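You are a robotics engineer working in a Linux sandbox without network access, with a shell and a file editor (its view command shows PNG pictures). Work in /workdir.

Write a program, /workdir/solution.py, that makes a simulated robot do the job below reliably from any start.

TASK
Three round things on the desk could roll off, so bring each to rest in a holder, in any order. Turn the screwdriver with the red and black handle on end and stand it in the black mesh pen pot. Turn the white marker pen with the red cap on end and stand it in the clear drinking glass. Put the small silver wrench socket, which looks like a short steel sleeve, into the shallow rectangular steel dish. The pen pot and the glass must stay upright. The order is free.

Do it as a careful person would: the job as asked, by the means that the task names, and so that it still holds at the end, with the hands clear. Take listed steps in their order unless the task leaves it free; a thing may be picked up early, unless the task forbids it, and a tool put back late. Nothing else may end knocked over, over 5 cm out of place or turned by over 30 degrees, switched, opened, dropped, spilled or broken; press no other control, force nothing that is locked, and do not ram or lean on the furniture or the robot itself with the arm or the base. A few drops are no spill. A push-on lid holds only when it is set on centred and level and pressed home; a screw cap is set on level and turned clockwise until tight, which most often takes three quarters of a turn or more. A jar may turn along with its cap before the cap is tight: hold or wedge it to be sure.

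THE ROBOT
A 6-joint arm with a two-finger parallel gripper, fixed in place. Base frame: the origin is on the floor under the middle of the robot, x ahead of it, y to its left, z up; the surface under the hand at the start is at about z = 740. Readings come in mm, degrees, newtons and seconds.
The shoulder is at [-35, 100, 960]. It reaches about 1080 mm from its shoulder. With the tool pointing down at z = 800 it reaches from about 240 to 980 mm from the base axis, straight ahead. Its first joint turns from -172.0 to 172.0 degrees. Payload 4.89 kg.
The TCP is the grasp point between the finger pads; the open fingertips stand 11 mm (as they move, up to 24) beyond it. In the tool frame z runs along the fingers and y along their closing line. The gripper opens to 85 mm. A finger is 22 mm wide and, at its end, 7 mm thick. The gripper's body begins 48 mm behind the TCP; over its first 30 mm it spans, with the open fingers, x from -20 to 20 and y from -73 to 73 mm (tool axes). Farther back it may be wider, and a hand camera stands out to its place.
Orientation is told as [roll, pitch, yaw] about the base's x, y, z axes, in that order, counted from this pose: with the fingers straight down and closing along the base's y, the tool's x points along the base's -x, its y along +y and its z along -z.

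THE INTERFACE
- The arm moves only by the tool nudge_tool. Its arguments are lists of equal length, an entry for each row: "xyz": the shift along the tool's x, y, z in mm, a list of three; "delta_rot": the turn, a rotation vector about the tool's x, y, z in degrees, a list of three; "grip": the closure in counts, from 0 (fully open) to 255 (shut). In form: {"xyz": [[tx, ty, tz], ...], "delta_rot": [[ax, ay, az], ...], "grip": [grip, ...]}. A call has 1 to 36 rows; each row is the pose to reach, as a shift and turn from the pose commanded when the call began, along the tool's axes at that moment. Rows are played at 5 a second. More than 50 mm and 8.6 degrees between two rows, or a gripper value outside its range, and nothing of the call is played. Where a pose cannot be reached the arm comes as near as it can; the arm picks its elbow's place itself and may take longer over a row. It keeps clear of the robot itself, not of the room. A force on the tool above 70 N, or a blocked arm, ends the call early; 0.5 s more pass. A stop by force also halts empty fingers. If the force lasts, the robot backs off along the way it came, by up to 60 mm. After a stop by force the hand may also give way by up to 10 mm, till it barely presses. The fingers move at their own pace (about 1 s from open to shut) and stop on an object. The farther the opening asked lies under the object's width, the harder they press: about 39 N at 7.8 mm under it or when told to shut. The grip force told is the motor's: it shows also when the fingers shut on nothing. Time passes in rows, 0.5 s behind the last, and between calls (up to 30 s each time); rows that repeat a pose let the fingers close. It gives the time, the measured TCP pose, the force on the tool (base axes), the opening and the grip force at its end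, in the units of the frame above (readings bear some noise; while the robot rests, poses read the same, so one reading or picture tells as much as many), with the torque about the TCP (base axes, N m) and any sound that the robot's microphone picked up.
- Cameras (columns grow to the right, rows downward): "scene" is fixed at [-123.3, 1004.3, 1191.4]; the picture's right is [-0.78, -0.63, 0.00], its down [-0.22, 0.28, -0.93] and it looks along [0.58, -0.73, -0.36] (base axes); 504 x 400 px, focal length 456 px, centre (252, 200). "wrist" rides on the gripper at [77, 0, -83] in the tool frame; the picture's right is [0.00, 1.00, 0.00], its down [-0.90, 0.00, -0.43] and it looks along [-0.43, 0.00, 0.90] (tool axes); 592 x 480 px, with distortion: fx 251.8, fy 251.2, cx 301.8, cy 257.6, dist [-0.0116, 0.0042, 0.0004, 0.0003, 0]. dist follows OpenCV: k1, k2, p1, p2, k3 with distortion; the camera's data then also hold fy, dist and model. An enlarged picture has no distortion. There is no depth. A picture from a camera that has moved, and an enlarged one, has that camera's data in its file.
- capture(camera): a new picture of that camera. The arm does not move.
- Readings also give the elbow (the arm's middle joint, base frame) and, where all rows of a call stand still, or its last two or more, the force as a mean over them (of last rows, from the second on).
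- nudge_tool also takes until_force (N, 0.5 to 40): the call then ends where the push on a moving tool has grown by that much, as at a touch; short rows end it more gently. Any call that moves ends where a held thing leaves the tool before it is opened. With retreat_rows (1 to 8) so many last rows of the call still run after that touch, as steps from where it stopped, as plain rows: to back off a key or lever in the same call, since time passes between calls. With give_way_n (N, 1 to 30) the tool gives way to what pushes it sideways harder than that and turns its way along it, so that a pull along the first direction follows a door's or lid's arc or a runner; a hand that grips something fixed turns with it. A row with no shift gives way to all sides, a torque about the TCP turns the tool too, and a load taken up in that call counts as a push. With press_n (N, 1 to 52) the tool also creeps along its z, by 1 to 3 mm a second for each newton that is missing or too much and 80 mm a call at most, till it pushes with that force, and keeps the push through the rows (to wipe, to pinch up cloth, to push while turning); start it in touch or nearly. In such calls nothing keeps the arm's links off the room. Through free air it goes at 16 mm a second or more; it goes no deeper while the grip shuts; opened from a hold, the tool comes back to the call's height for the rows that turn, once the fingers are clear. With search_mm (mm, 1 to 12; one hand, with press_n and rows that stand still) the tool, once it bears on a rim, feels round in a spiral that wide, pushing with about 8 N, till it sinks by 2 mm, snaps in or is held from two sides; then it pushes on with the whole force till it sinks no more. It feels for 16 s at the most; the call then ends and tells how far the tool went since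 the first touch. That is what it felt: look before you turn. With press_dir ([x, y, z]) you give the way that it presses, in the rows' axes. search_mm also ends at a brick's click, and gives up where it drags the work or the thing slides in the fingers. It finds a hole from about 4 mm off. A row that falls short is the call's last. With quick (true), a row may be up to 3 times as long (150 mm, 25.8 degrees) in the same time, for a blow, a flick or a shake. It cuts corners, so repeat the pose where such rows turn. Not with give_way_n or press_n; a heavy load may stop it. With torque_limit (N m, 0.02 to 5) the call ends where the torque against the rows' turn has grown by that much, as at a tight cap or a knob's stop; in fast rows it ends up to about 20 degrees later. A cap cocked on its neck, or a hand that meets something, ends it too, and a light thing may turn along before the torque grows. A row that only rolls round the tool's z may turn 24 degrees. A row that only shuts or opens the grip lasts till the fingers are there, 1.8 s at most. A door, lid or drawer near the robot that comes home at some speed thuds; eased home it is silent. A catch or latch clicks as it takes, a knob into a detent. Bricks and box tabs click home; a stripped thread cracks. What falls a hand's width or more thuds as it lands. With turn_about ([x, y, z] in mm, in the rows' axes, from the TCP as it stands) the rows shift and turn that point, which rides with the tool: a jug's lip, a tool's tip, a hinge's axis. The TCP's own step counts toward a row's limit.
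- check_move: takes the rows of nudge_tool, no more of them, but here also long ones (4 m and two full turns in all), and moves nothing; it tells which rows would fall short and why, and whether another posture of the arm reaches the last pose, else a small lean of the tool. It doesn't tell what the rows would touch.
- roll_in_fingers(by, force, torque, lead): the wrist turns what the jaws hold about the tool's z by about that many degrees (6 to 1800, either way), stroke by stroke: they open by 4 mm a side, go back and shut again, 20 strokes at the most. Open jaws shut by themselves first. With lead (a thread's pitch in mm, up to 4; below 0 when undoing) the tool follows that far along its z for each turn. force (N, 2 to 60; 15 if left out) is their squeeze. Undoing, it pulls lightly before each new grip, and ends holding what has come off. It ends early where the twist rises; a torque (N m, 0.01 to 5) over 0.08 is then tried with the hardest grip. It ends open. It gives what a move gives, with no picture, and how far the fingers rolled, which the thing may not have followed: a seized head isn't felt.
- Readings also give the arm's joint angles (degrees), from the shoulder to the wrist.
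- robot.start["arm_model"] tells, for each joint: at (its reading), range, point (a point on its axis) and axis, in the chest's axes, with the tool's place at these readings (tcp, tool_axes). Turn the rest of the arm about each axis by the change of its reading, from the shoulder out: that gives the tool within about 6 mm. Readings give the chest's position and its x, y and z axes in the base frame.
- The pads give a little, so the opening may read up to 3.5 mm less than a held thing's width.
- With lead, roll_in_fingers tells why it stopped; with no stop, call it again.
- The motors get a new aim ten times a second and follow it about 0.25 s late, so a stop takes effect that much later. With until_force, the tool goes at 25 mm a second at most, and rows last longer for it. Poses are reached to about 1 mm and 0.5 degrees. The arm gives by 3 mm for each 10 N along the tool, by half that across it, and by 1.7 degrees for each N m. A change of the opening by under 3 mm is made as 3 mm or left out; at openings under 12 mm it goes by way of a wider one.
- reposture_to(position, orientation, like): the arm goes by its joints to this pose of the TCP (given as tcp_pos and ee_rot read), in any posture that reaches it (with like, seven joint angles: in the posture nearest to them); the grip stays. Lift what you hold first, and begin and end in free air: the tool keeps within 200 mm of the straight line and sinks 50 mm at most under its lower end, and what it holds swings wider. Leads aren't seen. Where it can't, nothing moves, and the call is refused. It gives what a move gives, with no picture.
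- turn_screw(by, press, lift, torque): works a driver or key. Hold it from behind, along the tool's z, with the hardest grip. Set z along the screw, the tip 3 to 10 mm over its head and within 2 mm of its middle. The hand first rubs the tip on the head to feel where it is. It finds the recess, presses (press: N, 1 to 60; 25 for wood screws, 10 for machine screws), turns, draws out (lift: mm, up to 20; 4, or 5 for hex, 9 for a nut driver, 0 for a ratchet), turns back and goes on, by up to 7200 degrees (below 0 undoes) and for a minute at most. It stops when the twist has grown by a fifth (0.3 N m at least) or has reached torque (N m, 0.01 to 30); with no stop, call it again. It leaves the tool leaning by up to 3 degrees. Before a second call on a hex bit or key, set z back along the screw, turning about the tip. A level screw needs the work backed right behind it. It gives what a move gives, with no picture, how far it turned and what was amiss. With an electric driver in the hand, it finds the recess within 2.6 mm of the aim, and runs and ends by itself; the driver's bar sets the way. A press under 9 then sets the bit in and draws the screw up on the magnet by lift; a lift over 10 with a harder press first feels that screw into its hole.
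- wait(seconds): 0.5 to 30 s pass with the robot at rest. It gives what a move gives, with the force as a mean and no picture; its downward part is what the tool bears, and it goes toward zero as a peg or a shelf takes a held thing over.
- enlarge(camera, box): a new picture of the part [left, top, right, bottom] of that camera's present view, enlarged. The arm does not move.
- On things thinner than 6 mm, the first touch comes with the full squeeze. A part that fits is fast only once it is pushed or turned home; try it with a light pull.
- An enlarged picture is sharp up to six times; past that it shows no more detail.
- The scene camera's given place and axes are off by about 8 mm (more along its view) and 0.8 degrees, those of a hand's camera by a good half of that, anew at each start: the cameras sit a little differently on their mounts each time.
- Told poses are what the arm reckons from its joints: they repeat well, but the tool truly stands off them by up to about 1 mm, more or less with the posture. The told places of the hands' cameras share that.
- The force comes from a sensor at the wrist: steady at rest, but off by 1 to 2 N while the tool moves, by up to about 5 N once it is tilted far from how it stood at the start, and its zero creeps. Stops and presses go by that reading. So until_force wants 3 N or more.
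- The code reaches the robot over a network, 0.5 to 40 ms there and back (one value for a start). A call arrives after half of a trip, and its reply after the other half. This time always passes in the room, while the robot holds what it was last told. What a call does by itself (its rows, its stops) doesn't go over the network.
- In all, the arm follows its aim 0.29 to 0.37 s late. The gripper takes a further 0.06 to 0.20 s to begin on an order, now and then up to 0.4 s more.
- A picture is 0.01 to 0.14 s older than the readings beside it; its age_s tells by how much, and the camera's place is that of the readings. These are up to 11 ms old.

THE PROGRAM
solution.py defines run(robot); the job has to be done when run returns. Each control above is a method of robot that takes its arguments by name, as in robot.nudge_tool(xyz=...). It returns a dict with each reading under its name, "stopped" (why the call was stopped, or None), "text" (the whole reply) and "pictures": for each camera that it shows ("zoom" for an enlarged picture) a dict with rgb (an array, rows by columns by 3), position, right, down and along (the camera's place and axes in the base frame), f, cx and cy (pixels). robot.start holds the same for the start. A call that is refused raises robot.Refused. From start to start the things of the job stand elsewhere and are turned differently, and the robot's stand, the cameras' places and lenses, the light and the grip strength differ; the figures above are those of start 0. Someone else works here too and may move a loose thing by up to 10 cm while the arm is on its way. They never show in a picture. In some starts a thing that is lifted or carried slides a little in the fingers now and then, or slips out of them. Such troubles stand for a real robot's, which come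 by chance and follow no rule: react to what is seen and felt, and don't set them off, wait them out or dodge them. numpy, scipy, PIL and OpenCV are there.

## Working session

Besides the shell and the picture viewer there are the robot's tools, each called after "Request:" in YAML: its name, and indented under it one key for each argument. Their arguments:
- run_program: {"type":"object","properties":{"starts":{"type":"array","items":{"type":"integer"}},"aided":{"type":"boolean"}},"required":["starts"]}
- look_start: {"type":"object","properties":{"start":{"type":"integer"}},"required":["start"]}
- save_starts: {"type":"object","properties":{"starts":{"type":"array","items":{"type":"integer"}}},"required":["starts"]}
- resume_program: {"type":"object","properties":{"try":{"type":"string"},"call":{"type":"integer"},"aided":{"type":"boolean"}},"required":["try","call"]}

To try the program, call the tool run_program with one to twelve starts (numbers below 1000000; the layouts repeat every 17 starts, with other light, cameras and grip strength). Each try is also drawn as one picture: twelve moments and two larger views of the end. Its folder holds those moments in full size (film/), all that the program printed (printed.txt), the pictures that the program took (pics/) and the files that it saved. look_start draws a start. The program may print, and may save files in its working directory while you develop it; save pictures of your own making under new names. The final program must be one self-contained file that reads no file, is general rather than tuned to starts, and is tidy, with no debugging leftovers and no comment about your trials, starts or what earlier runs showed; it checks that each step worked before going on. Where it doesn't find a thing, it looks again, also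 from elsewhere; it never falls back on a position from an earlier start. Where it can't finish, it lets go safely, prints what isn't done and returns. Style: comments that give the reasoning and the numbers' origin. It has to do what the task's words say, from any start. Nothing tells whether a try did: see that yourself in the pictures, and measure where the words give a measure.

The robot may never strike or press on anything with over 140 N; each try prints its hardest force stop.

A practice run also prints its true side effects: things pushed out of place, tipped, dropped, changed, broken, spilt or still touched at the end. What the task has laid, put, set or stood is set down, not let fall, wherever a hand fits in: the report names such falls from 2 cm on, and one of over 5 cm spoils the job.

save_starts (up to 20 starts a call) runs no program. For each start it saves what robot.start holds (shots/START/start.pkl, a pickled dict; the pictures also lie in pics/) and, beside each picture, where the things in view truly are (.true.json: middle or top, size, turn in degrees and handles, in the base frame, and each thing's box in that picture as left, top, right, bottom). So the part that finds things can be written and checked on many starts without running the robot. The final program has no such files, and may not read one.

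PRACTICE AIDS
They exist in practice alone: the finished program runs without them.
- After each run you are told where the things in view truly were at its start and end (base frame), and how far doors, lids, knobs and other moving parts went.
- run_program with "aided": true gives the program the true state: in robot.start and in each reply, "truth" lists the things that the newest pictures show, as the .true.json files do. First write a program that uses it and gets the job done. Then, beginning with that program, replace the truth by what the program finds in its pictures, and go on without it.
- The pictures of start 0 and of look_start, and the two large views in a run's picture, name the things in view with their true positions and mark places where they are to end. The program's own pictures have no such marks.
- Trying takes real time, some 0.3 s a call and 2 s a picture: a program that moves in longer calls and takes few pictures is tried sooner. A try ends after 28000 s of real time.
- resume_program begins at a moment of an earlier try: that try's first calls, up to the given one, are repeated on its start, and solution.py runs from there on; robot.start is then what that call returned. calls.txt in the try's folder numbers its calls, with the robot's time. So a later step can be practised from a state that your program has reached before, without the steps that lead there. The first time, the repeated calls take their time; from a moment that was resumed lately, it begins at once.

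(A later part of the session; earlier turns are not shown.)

View /workdir/pics/ov0.png

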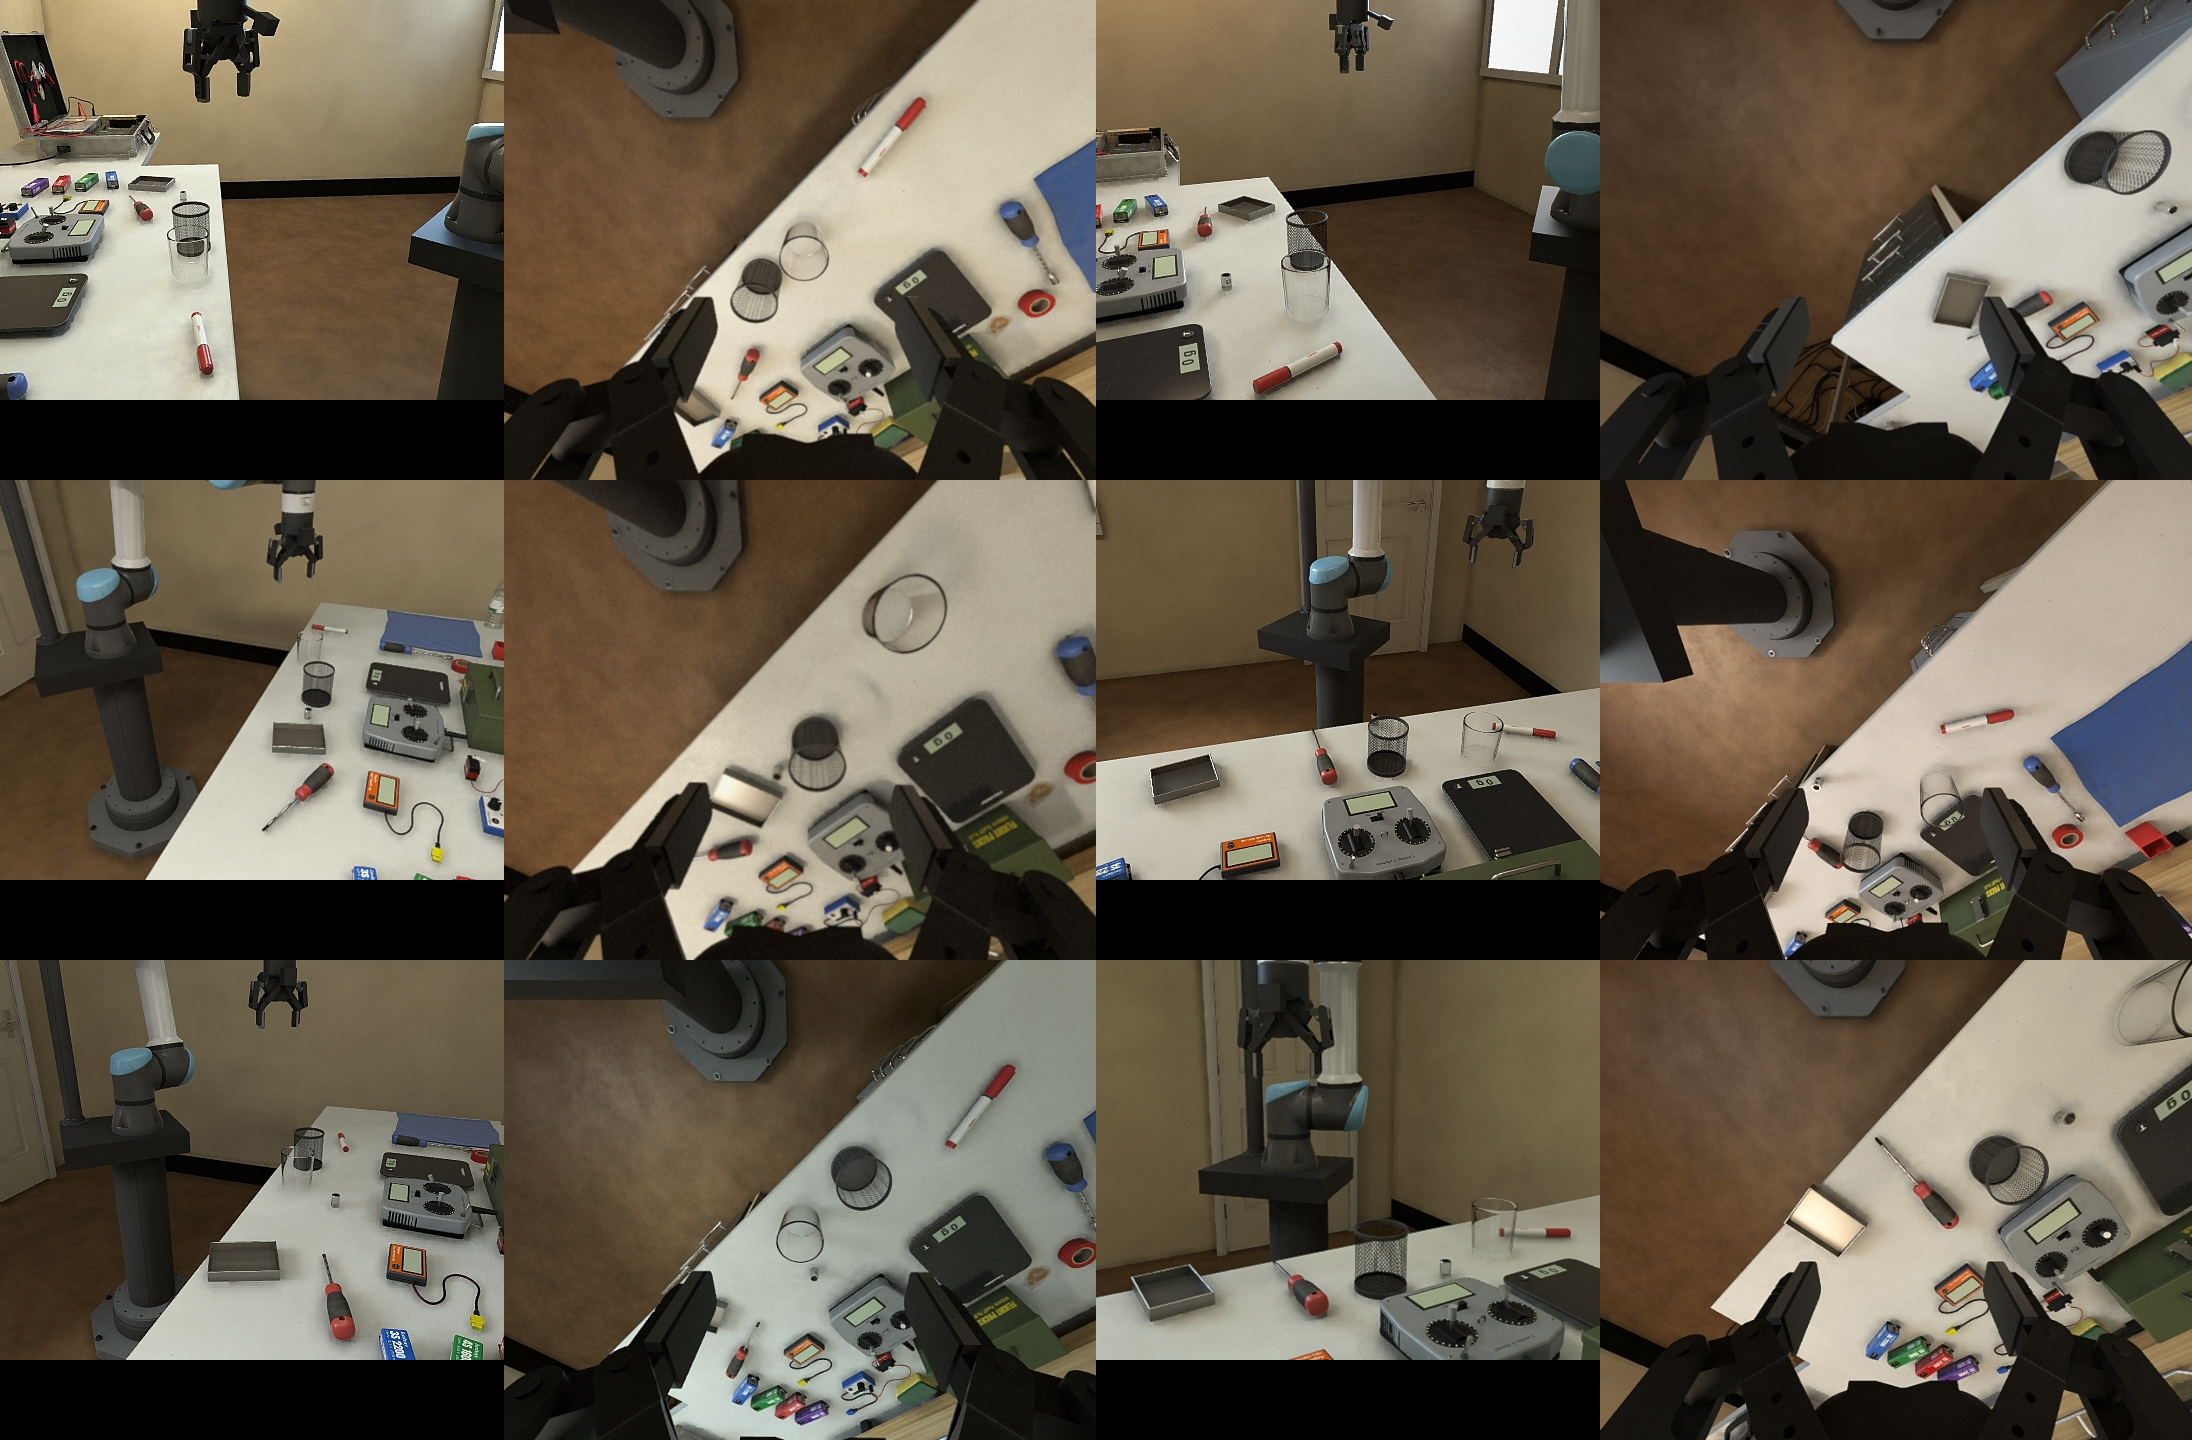

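View /workdir/pics/ov1.png

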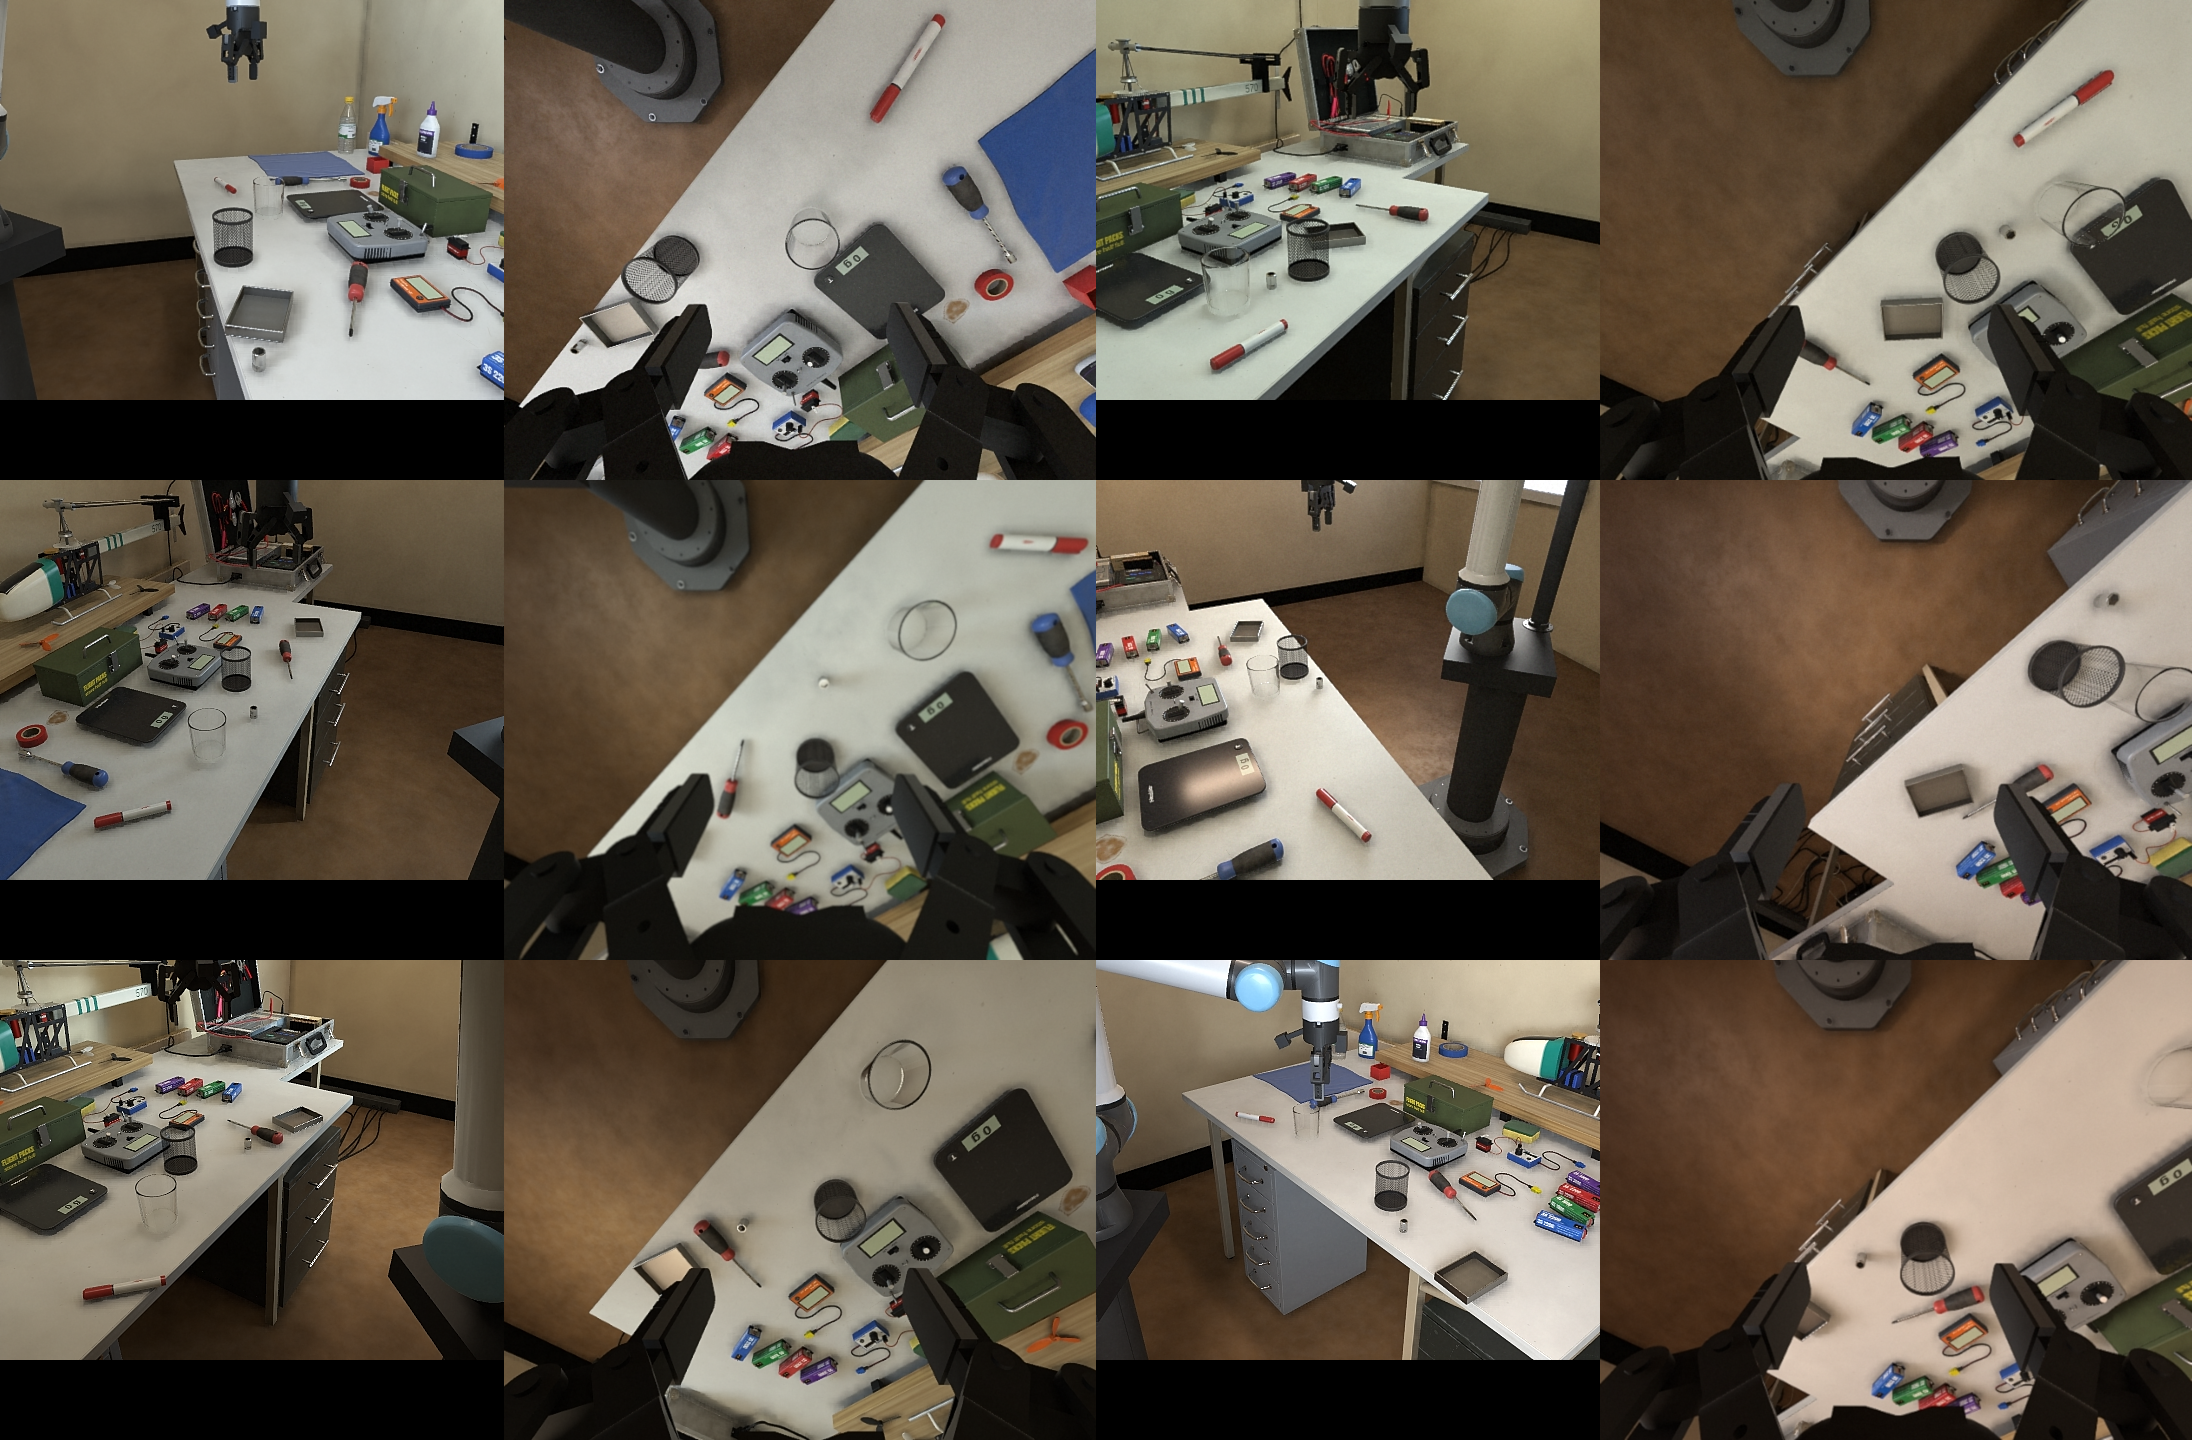

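View /workdir/pics/ov2.png

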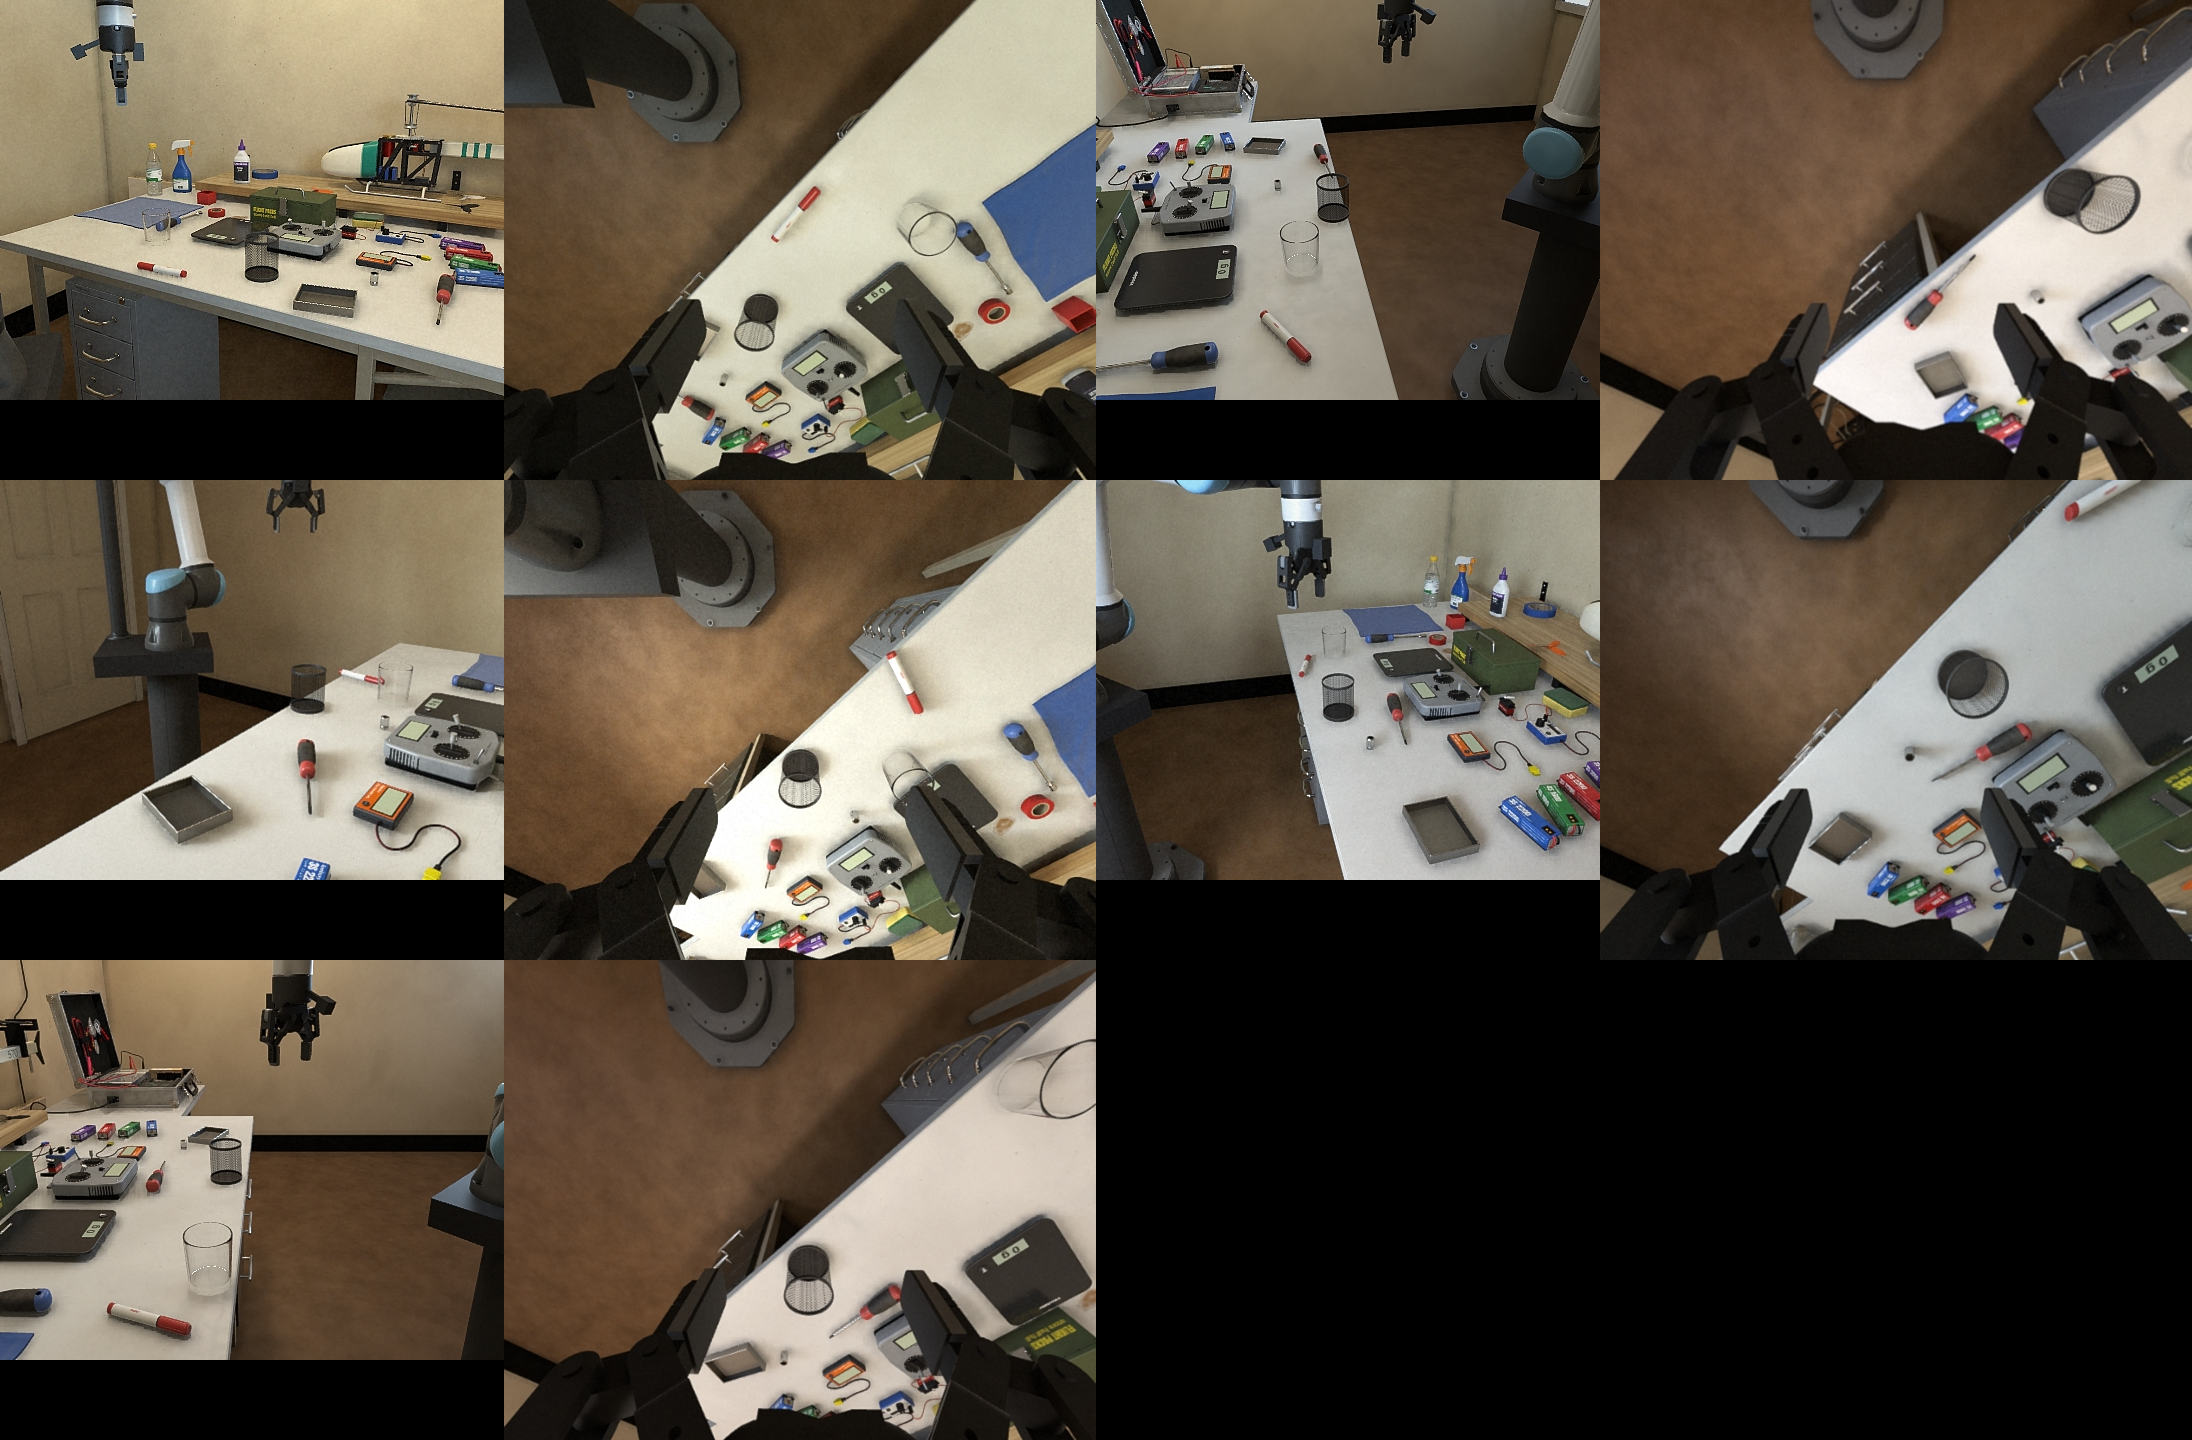

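```bash
mkdir -p /workdir/dev && cd /workdir && python3 -c "
import numpy,scipy,cv2,PIL;print(numpy.__version__,scipy.__version__,cv2.__version__,PIL.__version__)
import pickle,numpy as np
for i in range(17):
    s=pickle.load(open(f'shots/{i}/start.pkl','rb'));w=s['pictures']['wrist'];m=s['arm_model']
    R=np.array(m['tool_axes']).T
    print(i,np.round(R.T@(w['position']-s['tcp_pos']),1),np.round(R.T@w['along'],3),np.round(R.T@w['right'],3),w['f'],w['cx'],w['cy'],w['dist'][:2],m['point'][0],m['range'][1],m['range'][4])
"; python3 -c "import matplotlib" ; python3 -c "import torch"; python3 -c "import sklearn"
cat > dev/base.py <<'E'
import numpy as np, cv2, pickle
from scipy.spatial.transform import Rotation as Rot, Slerp
DOWN=np.diag([-1.,1.,-1.])
def unit(v):
    v=np.asarray(v,float); return v/np.linalg.norm(v)
def rot(axis,deg): return Rot.from_rotvec(unit(axis)*np.radians(deg)).as_matrix()
Z=np.array([0,0,1.])
class Arm:
    def __init__(s,robot):
        s.robot=robot; s.last=robot.start; s.grip=0
    @property
    def p(s): return np.array(s.last['tcp_pos'],float)
    @property
    def R(s): return Rot.from_euler('xyz',s.last['ee_rot'],degrees=True).as_matrix()@DOWN
    def play(s,poses,**kw):
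        for i in range(0,len(poses),36):
            p,R=s.p,s.R; ch=poses[i:i+36]
            s.last=s.robot.nudge_tool(xyz=[(R.T@(a-p)).tolist() for a,b in ch],delta_rot=[Rot.from_matrix(R.T@b).as_rotvec(degrees=True).tolist() for a,b in ch],grip=[s.grip]*len(ch),**kw)
            if s.last['stopped']: print('stopped',s.last['stopped']); break
        return s.last
    def line(s,p,R=None,step=40,turn=7,**kw):
        p=np.array(p,float); p0,R0=s.p,s.R; R=R0 if R is None else R
        rv=Rot.from_matrix(R0.T@R).as_rotvec()
        n=int(max(1,np.ceil(np.linalg.norm(p-p0)/step),np.ceil(np.degrees(np.linalg.norm(rv))/turn)))
        return s.play([(p0+(p-p0)*k/n,R0@Rot.from_rotvec(rv*k/n).as_matrix()) for k in range(1,n+1)],**kw)
    def setgrip(s,g):
        s.grip=int(g); s.last=s.robot.nudge_tool(xyz=[[0,0,0]],delta_rot=[[0,0,0]],grip=[s.grip]); return s.last
def project(c,P):
    d=np.asarray(P,float)-c['position']; z=d@c['along']
    x=d@c['right']/z; y=d@c['down']/z
    if c.get('dist') is not None:
        k1,k2,p1,p2,k3=c['dist']; r=x*x+y*y; g=1+k1*r+k2*r*r+k3*r**3
        x,y=x*g+2*p1*x*y+p2*(r+2*x*x),y*g+p1*(r+2*y*y)+2*p2*x*y
    return np.stack([c['cx']+c['f']*x,c['cy']+c.get('fy',c['f'])*y],-1)
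E
cat dev/base.py > solution.py; cat >> solution.py <<'E'
def run(robot):
    a=Arm(robot); out=[]
    print([k for k in robot.start]); 
    sc=robot.start['pictures']['scene']
    P=np.array([600,300,1000.])
    v=P+[0,0,100]-sc['position']; az=np.degrees(np.arctan2(v[1],v[0]))-180
    def zoom(tag):
        u=project(sc,a.p+[0,0,90]); h=105
        r=robot.enlarge(camera='scene',box=[int(u[0]-h),int(u[1]-h),int(u[0]+h),int(u[1]+h)])
        out.append((tag,a.p,a.R,a.last['grip_width'],r['pictures']['zoom']))
        print(r['text']); print({k:(v if k!='rgb' else v.shape) for k,v in r['pictures']['zoom'].items()})
    r=a.line(P,rot(Z,az-90)@DOWN); print(r['text'],list(r['pictures']))
    zoom('side')
    a.line(P,rot(Z,az)@DOWN); zoom('front0')
    for g in (60,110,160,210,255):
        r=a.setgrip(g); print(g,r['grip_width'],r['finger_force'],r['clock'],list(r['pictures'])); out.append(('w%d'%g,a.p,a.R,r['grip_width'],r['pictures'].get('wrist')))
        if g in(110,160,255): zoom('front%d'%g)
    a.line(P,rot(Z,az-90)@DOWN); zoom('side255')
    a.setgrip(0)
    T={t['name']:t for t in robot.start['truth']}
    print(robot.start['truth'])
    for n,c,rad in [('sd',(619,236,755),120),('pot',(582,364,789),70),('socket',(513,457,754),40),('glass',(385,529,786),70),('marker',(277,612,749),80),('dish',(695,73,750),85)]:
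        c=np.array(c,float); R=rot(Z,np.degrees(np.arctan2(c[1],c[0])))@DOWN
        a.line(np.array([c[0],c[1],950])-R[:,0]*40,R)
        w=robot.capture(camera='wrist')['pictures']['wrist']
        u=project(w,c); h=rad*w['f']/((c-w['position'])@w['along'])
        r=robot.enlarge(camera='wrist',box=[int(u[0]-h),int(u[1]-h),int(u[0]+h),int(u[1]+h)])
        out.append((n,a.p,a.R,85,r['pictures']['zoom'])); print(n,{k:(v if k!='rgb' else v.shape) for k,v in r['pictures']['zoom'].items()})
    pickle.dump(out,open('out.pkl','wb'))
E
```

```text
2.3.5 1.16.1 4.12.0 12.3.0
0 [ 75.8  -0.6 -82.7] [-0.43  -0.001  0.903] [0.    1.    0.001] 251.8 301.8 257.6 [-0.0116  0.0042] [60.0, 0.0, 0.0] [-95.0, 112.0] [-66.0, 273.0]
1 [ 77.4  -0.1 -83.1] [-0.431  0.     0.902] [-0.001  1.    -0.   ] 251.8 301.8 257.6 [-0.0116  0.0042] [60.0, 0.0, 0.0] [-95.0, 112.0] [-66.0, 273.0]
2 [ 77.5   0.5 -82.8] [-0.429 -0.     0.903] [0. 1. 0.] 251.8 301.8 257.6 [-0.0116  0.0042] [60.0, 0.0, 0.0] [-95.0, 112.0] [-66.0, 273.0]
3 [ 76.   -0.1 -82.6] [-0.43  -0.001  0.903] [-0.     1.     0.001] 251.8 301.8 257.6 [-0.0116  0.0042] [60.0, 0.0, 0.0] [-95.0, 112.0] [-66.0, 273.0]
4 [ 77.    0.7 -82.9] [-0.43   0.     0.903] [ 0.  1. -0.] 251.8 301.8 257.6 [-0.0116  0.0042] [60.0, 0.0, 0.0] [-95.0, 112.0] [-66.0, 273.0]
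5 [ 76.5   0.5 -81.6] [-0.429 -0.     0.903] [-0.  1.  0.] 251.8 301.8 257.6 [-0.0116  0.0042] [60.0, 0.0, 0.0] [-95.0, 112.0] [-66.0, 273.0]
6 [ 76.5  -1.2 -82.7] [-0.43   0.001  0.903] [ 0.002  1.    -0.   ] 251.8 301.8 257.6 [-0.0116  0.0042] [60.0, 0.0, 0.0] [-95.0, 112.0] [-66.0, 273.0]
7 [ 77.3  -1.1 -82.9] [-0.433 -0.001  0.902] [0.001 1.    0.001] 251.8 301.8 257.6 [-0.0116  0.0042] [60.0, 0.0, 0.0] [-95.0, 112.0] [-66.0, 273.0]
8 [ 77.    1.1 -82.5] [-0.431  0.     0.902] [-0.  1. -0.] 251.8 301.8 257.6 [-0.0116  0.0042] [60.0, 0.0, 0.0] [-95.0, 112.0] [-66.0, 273.0]
9 [ 77.4   0.5 -82.5] [-0.431 -0.     0.902] [0.001 1.    0.001] 251.8 301.8 257.6 [-0.0116  0.0042] [60.0, 0.0, 0.0] [-95.0, 112.0] [-66.0, 273.0]
10 [ 77.5  -0.3 -82.5] [-0.43   0.     0.903] [-0.     1.    -0.001] 251.8 301.8 257.6 [-0.0116  0.0042] [60.0, 0.0, 0.0] [-95.0, 112.0] [-66.0, 273.0]
11 [ 77.8   0.9 -82.4] [-0.43  -0.001  0.903] [0.001 1.    0.001] 251.8 301.8 257.6 [-0.0116  0.0042] [60.0, 0.0, 0.0] [-95.0, 112.0] [-66.0, 273.0]
12 [ 75.8   0.7 -82.8] [-0.43  -0.001  0.903] [-0.     1.     0.001] 251.8 301.8 257.6 [-0.0116  0.0042] [60.0, 0.0, 0.0] [-95.0, 112.0] [-66.0, 273.0]
13 [ 76.3  -0.8 -81.9] [-0.43   0.002  0.903] [ 0.002  1.    -0.001] 251.8 301.8 257.6 [-0.0116  0.0042] [60.0, 0.0, 0.0] [-95.0, 112.0] [-66.0, 273.0]
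14 [ 77.5  -0.1 -83.1] [-0.43   0.     0.903] [ 0.  1. -0.] 251.8 301.8 257.6 [-0.0116  0.0042] [60.0, 0.0, 0.0] [-95.0, 112.0] [-66.0, 273.0]
15 [ 77.3  -0.3 -82.7] [-0.431 -0.002  0.902] [-0.001  1.     0.001] 251.8 301.8 257.6 [-0.0116  0.0042] [60.0, 0.0, 0.0] [-95.0, 112.0] [-66.0, 273.0]
16 [ 77.1   1.  -82.9] [-0.43   0.     0.903] [0.001 1.    0.   ] 251.8 301.8 257.6 [-0.0116  0.0042] [60.0, 0.0, 0.0] [-95.0, 112.0] [-66.0, 273.0]Traceback (most recent call last):
  File "<string>", line 1, in <module>
    import matplotlib
ModuleNotFoundError: No module named 'matplotlib'
Traceback (most recent call last):
  File "<string>", line 1, in <module>
    import torch
ModuleNotFoundError: No module named 'torch'
Traceback (most recent call last):
  File "<string>", line 1, in <module>
    import sklearn
ModuleNotFoundError: No module named 'sklearn'
```

Request:
run_program:
  starts: [5]
  aided: true

```text
start 5: the program crashed; ended at 3 s after 2 calls; force stops 0; side effects: none; picture: runs/002_start5/film.png
truly, at the start (base frame, mm): cross screwdriver middle [619.0, 236.0, 755.0], turned -137.0 degrees; pen pot middle [582.0, 364.0, 789.0], turned 96.0 degrees; marker pen middle [277.0, 612.0, 749.0], turned 105.0 degrees; tumbler middle [385.0, 529.0, 786.0], turned -169.0 degrees; socket middle [513.0, 457.0, 754.0], turned -26.0 degrees; steel parts dish middle [695.0, 73.0, 750.0], turned 49.0 degrees; transmitter power switch middle [698.0, 493.0, 790.0], slid to 0.0 (shut 0.0, open 10.0); elevator stick middle [763.0, 484.0, 810.0], turned to 0.0 degrees (shut 0.0, open 26.0); checker step key middle [849.0, 300.0, 759.0], slid to -0.0 (shut 0.0, open 2.0); cell checker middle [841.0, 332.0, 749.0], turned -45.0 degrees;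 throttle stick middle [687.0, 541.0, 806.0], turned to -26.0 degrees (shut -26.0, open 26.0); aileron gimbal middle [763.0, 484.0, 777.0], turned to 0.0 degrees (shut 0.0, open 26.0); radio transmitter middle [731.0, 519.0, 768.0], turned -45.0 degrees
truly, at the end (base frame, mm): cross screwdriver middle [619.0, 236.0, 755.0], turned -137.0 degrees; pen pot middle [582.0, 364.0, 789.0], turned 96.0 degrees; marker pen middle [277.0, 612.0, 749.0], turned 105.0 degrees; tumbler middle [385.0, 529.0, 786.0], turned -169.0 degrees; socket middle [513.0, 457.0, 754.0], turned -26.0 degrees; steel parts dish middle [695.0, 73.0, 750.0], turned 49.0 degrees; transmitter power switch middle [698.0, 493.0, 790.0], slid to 0.0 (shut 0.0, open 10.0); elevator stick middle [763.0, 484.0, 810.0], turned to 0.0 degrees (shut 0.0, open 26.0); throttle stick middle [687.0, 541.0, 806.0], turned to -26.0 degrees (shut -26.0, open 26.0); radio transmitter middle [731.0, 519.0, 768.0], turned -45.0 degrees; aileron gimbal middle [763.0, 484.0, 777.0], turned to 0.0 degrees (shut 0.0, open 26.0); checker step key middle [849.0, 300.0, 759.0], slid to -0.0 (shut 0.0, open 2.0); cell checker middle [841.0, 332.0, 749.0], turned -45.0 degrees; rudder gimbal middle [697.0, 551.0, 777.0], turned to 0.0 degrees (shut 0.0, open 26.0); motor hold switch middle [809.0, 504.0, 804.0], turned to 18.0 degrees (shut -18.0, open 18.0); kitchen scale tare button middle [526.0, 576.0, 759.0], slid to -0.0 (shut 0.0, open 2.0)
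truly, parts that move: transmitter power switch slides from 0 (shut) to 10 (open) mm: 0 at the start, 0 to 0 on the way, 0 at the end; elevator stick turns from 0 (shut) to 26 (open) degrees: 0 at the start, 0 to 0 on the way, 0 at the end; checker step key slides from 0 (shut) to 2 (open) mm: -0 at the start, -0 to -0 on the way, -0 at the end; throttle stick turns from -26 (shut) to 26 (open) degrees: -26 at the start, -26 to -26 on the way, -26 at the end; aileron gimbal turns from 0 (shut) to 26 (open) degrees: 0 at the start, 0 to 0 on the way, 0 at the end; rudder gimbal turns from 0 (shut) to 26 (open) degrees: 0 at the start, 0 to 0 on the way, 0 at the end; motor hold switch turns from -18 (shut) to 18 (open) degrees: 18 at the start, 18 to 18 on the way, 18 at the end; kitchen scale tare button slides from 0 (shut) to 2 (open) mm: -0 at the start, -0 to -0 on the way, -0 at the end
['stopped', 'text', 'clock', 'tcp_pos', 'ee_rot', 'wrist_force', 'ft_torque', 'grip_width', 'finger_force', 'joint angles', 'elbow', 'chest position', 'chest axes', 'truth', 'pictures', 'arm_model']
clock: 2.9
tcp_pos: [600.0, 300.2, 1000.5]
ee_rot: [0.0, -0.1, -72.9]
wrist_force: [0.2, -0.3, 0.3]
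ft_torque: [0.03, 0.02, 0.0]
grip_width: 85.3
finger_force: 0.1
joint angles: [16.6, 17.9, 0.0, 90.2, 108.1, 90.1, 89.5]
elbow: [183.0, 44.1, 1364.0]
joints allow a turn about the tool's z of: [80.0, -260.0]
chest position: [0.1, -0.1, 960.0]
chest axes: [[1.0, 0.0, 0.0], [0.0, 1.0, 0.0], [0.0, 0.0, 1.0]] []
Traceback (most recent call last):
  File "solution.py", line 47, in run
    zoom('side')
    ~~~~^^^^^^^^
  File "solution.py", line 43, in zoom
    r=robot.enlarge(camera='scene',box=[int(u[0]-h),int(u[1]-h),int(u[0]+h),int(u[1]+h)])
Refused: -3 is not a number from 0 to 400
```

```bash
cd /workdir && sed -i 's/P=np.array(\[600,300,1000.\])/P=np.array([600,300,960.])/; s/box=\[int(u\[0\]-h),int(u\[1\]-h),int(u\[0\]+h),int(u\[1\]+h)\]/box=[max(0,int(u[0]-h)),max(0,int(u[1]-h)),int(u[0]+h),int(u[1]+h)]/; s/print(r\[.text.\]); print({k/print({k/; s/    print(robot.start\[.truth.\])//' solution.py
```

```text
(no output)
```

Request:
run_program:
  starts: [5]
  aided: true

```text
start 5: the program ran to its end; ended at 33 s after 33 calls; force stops 0; side effects: none; picture: runs/003_start5/film.png
truly, at the start (base frame, mm): cross screwdriver middle [619.0, 236.0, 755.0], turned -137.0 degrees; pen pot middle [582.0, 364.0, 789.0], turned 96.0 degrees; marker pen middle [277.0, 612.0, 749.0], turned 105.0 degrees; tumbler middle [385.0, 529.0, 786.0], turned -169.0 degrees; socket middle [513.0, 457.0, 754.0], turned -26.0 degrees; steel parts dish middle [695.0, 73.0, 750.0], turned 49.0 degrees; transmitter power switch middle [698.0, 493.0, 790.0], slid to 0.0 (shut 0.0, open 10.0); elevator stick middle [763.0, 484.0, 810.0], turned to 0.0 degrees (shut 0.0, open 26.0); checker step key middle [849.0, 300.0, 759.0], slid to -0.0 (shut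 0.0, open 2.0); cell checker middle [841.0, 332.0, 749.0], turned -45.0 degrees; throttle stick middle [687.0, 541.0, 806.0], turned to -26.0 degrees (shut -26.0, open 26.0); aileron gimbal middle [763.0, 484.0, 777.0], turned to 0.0 degrees (shut 0.0, open 26.0); radio transmitter middle [731.0, 519.0, 768.0], turned -45.0 degrees
truly, at the end (base frame, mm): cross screwdriver middle [619.0, 236.0, 755.0], turned -137.0 degrees; pen pot middle [582.0, 364.0, 789.0], turned 96.0 degrees; marker pen middle [277.0, 612.0, 749.0], turned 105.0 degrees; tumbler middle [385.0, 529.0, 786.0], turned -169.0 degrees; socket middle [513.0, 457.0, 754.0], turned -26.0 degrees; steel parts dish middle [695.0, 73.0, 750.0], turned 49.0 degrees; checker step key middle [849.0, 300.0, 759.0], slid to -0.0 (shut 0.0, open 2.0); cell checker middle [841.0, 332.0, 749.0], turned -45.0 degrees; three-cell battery pack middle [1007.0, 164.0, 754.0], turned -31.0 degrees; checker lead middle [919.0, 353.0, 743.0]; four-cell battery pack middle [1047.0, 226.0, 754.0], turned -54.0 degrees; elevator stick middle [763.0, 484.0, 810.0], turned to 0.0 degrees (shut 0.0, open 26.0); aileron gimbal middle [763.0, 484.0, 777.0], turned to 0.0 degrees (shut 0.0, open 26.0); transmitter power switch middle [698.0, 493.0, 790.0], slid to 0.0 (shut 0.0, open 10.0); three-cell battery pack middle [1082.0, 290.0, 754.0], turned -41.0 degrees
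truly, parts that move: transmitter power switch slides from 0 (shut) to 10 (open) mm: 0 at the start, 0 to 0 on the way, 0 at the end; elevator stick turns from 0 (shut) to 26 (open) degrees: 0 at the start, 0 to 0 on the way, 0 at the end; checker step key slides from 0 (shut) to 2 (open) mm: -0 at the start, -0 to -0 on the way, -0 at the end; throttle stick turns from -26 (shut) to 26 (open) degrees: -26 at the start, -26 to -26 on the way, -26 at the end; aileron gimbal turns from 0 (shut) to 26 (open) degrees: 0 at the start, 0 to 0 on the way, 0 at the end; rudder gimbal turns from 0 (shut) to 26 (open) degrees: 0 at the start, 0 to 0 on the way, 0 at the end; motor hold switch turns from -18 (shut) to 18 (open) degrees: 18 at the start, 18 to 18 on the way, 18 at the end; kitchen scale tare button slides from 0 (shut) to 2 (open) mm: -0 at the start, -0 to -0 on the way, -0 at the end
ray([-0.9431, -0.2692, -0.1949]), 'f': 952.5, 'cx': 269.1, 'cy': 335.2, 'age_s': 0.086, 'rgb': (400, 504, 3)}
160 32.5 0.0 10.1 []
{'position': array([1283.9,  507.7, 1091.3]), 'right': array([-0.2745,  0.9616,  0.    ]), 'down': array([ 0.1875,  0.0535, -0.9808]), 'along': array([-0.9431, -0.2692, -0.1949]), 'f': 952.5, 'cx': 269.1, 'cy': 335.2, 'age_s': 0.08, 'rgb': (400, 504, 3)}
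210 15.1 0.0 11.4 []
255 0.0 33.0 12.7 []
{'position': array([1283.9,  507.7, 1091.3]), 'right': array([-0.2745,  0.9616,  0.    ]), 'down': array([ 0.1875,  0.0535, -0.9808]), 'along': array([-0.9431, -0.2692, -0.1949]), 'f': 952.5, 'cx': 269.1, 'cy': 335.2, 'age_s': 0.091, 'rgb': (400, 504, 3)}
{'position': array([1283.9,  507.7, 1091.3]), 'right': array([-0.2745,  0.9616,  0.    ]), 'down': array([ 0.1875,  0.0535, -0.9808]), 'along': array([-0.9431, -0.2692, -0.1949]), 'f': 952.5, 'cx': 269.1, 'cy': 333.3, 'age_s': 0.085, 'rgb': (400, 504, 3)}
sd {'position': array([ 584.8,  224. , 1031.1]), 'right': array([-3.561e-01,  9.345e-01, -8.000e-04]), 'down': array([0.8443, 0.3221, 0.4283]), 'along': array([ 0.4005,  0.1519, -0.9037]), 'f': 528.1, 'cx': 297.8, 'cy': 414.3, 'age_s': 0.084, 'rgb': (483, 592, 3)}
pot {'position': array([ 550.7,  345.3, 1031.6]), 'right': array([-0.5287,  0.8488,  0.001 ]), 'down': array([0.7671, 0.4773, 0.4286]), 'along': array([ 0.3633,  0.2274, -0.9035]), 'f': 803.8, 'cx': 300.2, 'cy': 487.5, 'age_s': 0.093, 'rgb': (483, 592, 3)}
socket {'position': array([ 484.9,  433.8, 1031.4]), 'right': array([-0.6669,  0.7451, -0.0033]), 'down': array([0.6712, 0.6027, 0.4315]), 'along': array([ 0.3235,  0.2856, -0.9021]), 'f': 1588.3, 'cx': 301.1, 'cy': 764.8, 'age_s': 0.093, 'rgb': (483, 592, 3)}
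glass {'position': array([ 363.4,  499.4, 1030.9]), 'right': array([-0.8102,  0.5862,  0.0052]), 'down': array([0.5302, 0.7289, 0.433 ]), 'along': array([ 0.2501,  0.3536, -0.9013]), 'f': 808.9, 'cx': 303.5, 'cy': 494.0, 'age_s': 0.079, 'rgb': (483, 592, 3)}
marker {'position': array([ 260.9,  580.2, 1030.6]), 'right': array([-0.909 ,  0.4168, -0.0041]), 'down': array([0.3751, 0.8223, 0.428 ]), 'along': array([ 0.1818,  0.3874, -0.9037]), 'f': 803.3, 'cx': 297.0, 'cy': 506.7, 'age_s': 0.088, 'rgb': (483, 592, 3)}
dish {'position': array([ 662.3,   71. , 1029.1]), 'right': array([-0.1102,  0.9939,  0.0027]), 'down': array([0.9002, 0.0987, 0.4242]), 'along': array([ 0.4213,  0.0492, -0.9056]), 'f': 748.1, 'cx': 304.4, 'cy': 493.1, 'age_s': 0.076, 'rgb': (483, 592, 3)}
```

```bash
cd /workdir/runs/003_start5; ls . pics; grep -E '^[0-9]+ ' printed.txt; head -5 calls.txt; cd /workdir; cat > dev/v1.py <<'E'
import sys; sys.path.insert(0,'dev')
from base import *
o=pickle.load(open('runs/003_start5/out.pkl','rb'))
ims=[]
for tag,p,R,w,c in o:
    if c is None or not(tag.startswith('side') or tag.startswith('front')): continue
    # resample on the tool's middle plane, 2 px per mm
    ax=R[:,0] if tag.startswith('side') else R[:,1]
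    u,v=np.meshgrid(np.arange(-120,120,.5),np.arange(-230,40,.5))
    P=p+u[...,None]*ax+v[...,None]*R[:,2]
    m=project(c,P).astype(np.float32)
    im=cv2.remap(c['rgb'],m[...,0],m[...,1],cv2.INTER_CUBIC)
    im=(255*(im/255.)**.5).astype(np.uint8)
    for k in range(-120,121,20): cv2.line(im,((k+120)*2,0),((k+120)*2,540),(0,255,0) if k==0 else (0,130,255),1) if k%40==0 else None
    for k in range(-200,41,20):
        cv2.line(im,(0,(k+230)*2),(480 if k%40==0 else 30,(k+230)*2),(0,255,0) if k==0 else (0,130,255),1); cv2.putText(im,str(k),(0,(k+230)*2),0,.4,(255,255,0))
    cv2.putText(im,f'{tag} {w}',(100,20),0,.6,(255,0,0),2)
    ims.append(im)
cv2.imwrite('pics/hand.png',np.vstack([np.hstack(ims[:3]),np.hstack(ims[3:6])])[...,::-1])
z=[c['rgb'] for t,p,R,w,c in o[-6:]]
cv2.imwrite('pics/things.png',np.vstack([np.hstack(z[:3]),np.hstack(z[3:6])])[...,::-1])
E
python3 dev/v1.py
```

```text
.:
calls.txt
film
film.png
out.pkl
pics
printed.txt
solution.py

pics:
000_scene.json
000_scene.png
000_wrist.json
000_wrist.png
002_zoom.json
002_zoom.png
005_zoom.json
005_zoom.png
008_zoom.json
008_zoom.png
010_zoom.json
010_zoom.png
014_zoom.json
014_zoom.png
016_zoom.json
016_zoom.png
020_wrist.json
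020_wrist.png
021_zoom.json
021_zoom.png
024_wrist.json
024_wrist.png
025_zoom.json
025_zoom.png
027_wrist.json
027_wrist.png
028_zoom.json
028_zoom.png
030_wrist.json
030_wrist.png
031_zoom.json
031_zoom.png
033_wrist.json
033_wrist.png
034_zoom.json
034_zoom.png
037_wrist.json
037_wrist.png
038_zoom.json
038_zoom.png
60 65.3 0.0 7.5 []
110 48.4 0.0 8.8 []
160 32.5 0.0 10.1 []
210 15.1 0.0 11.4 []
255 0.0 33.0 12.7 []
1 2.9 s nudge_tool
2 2.9 s enlarge
3 6.2 s nudge_tool
4 6.2 s enlarge
5 7.5 s nudge_tool
```

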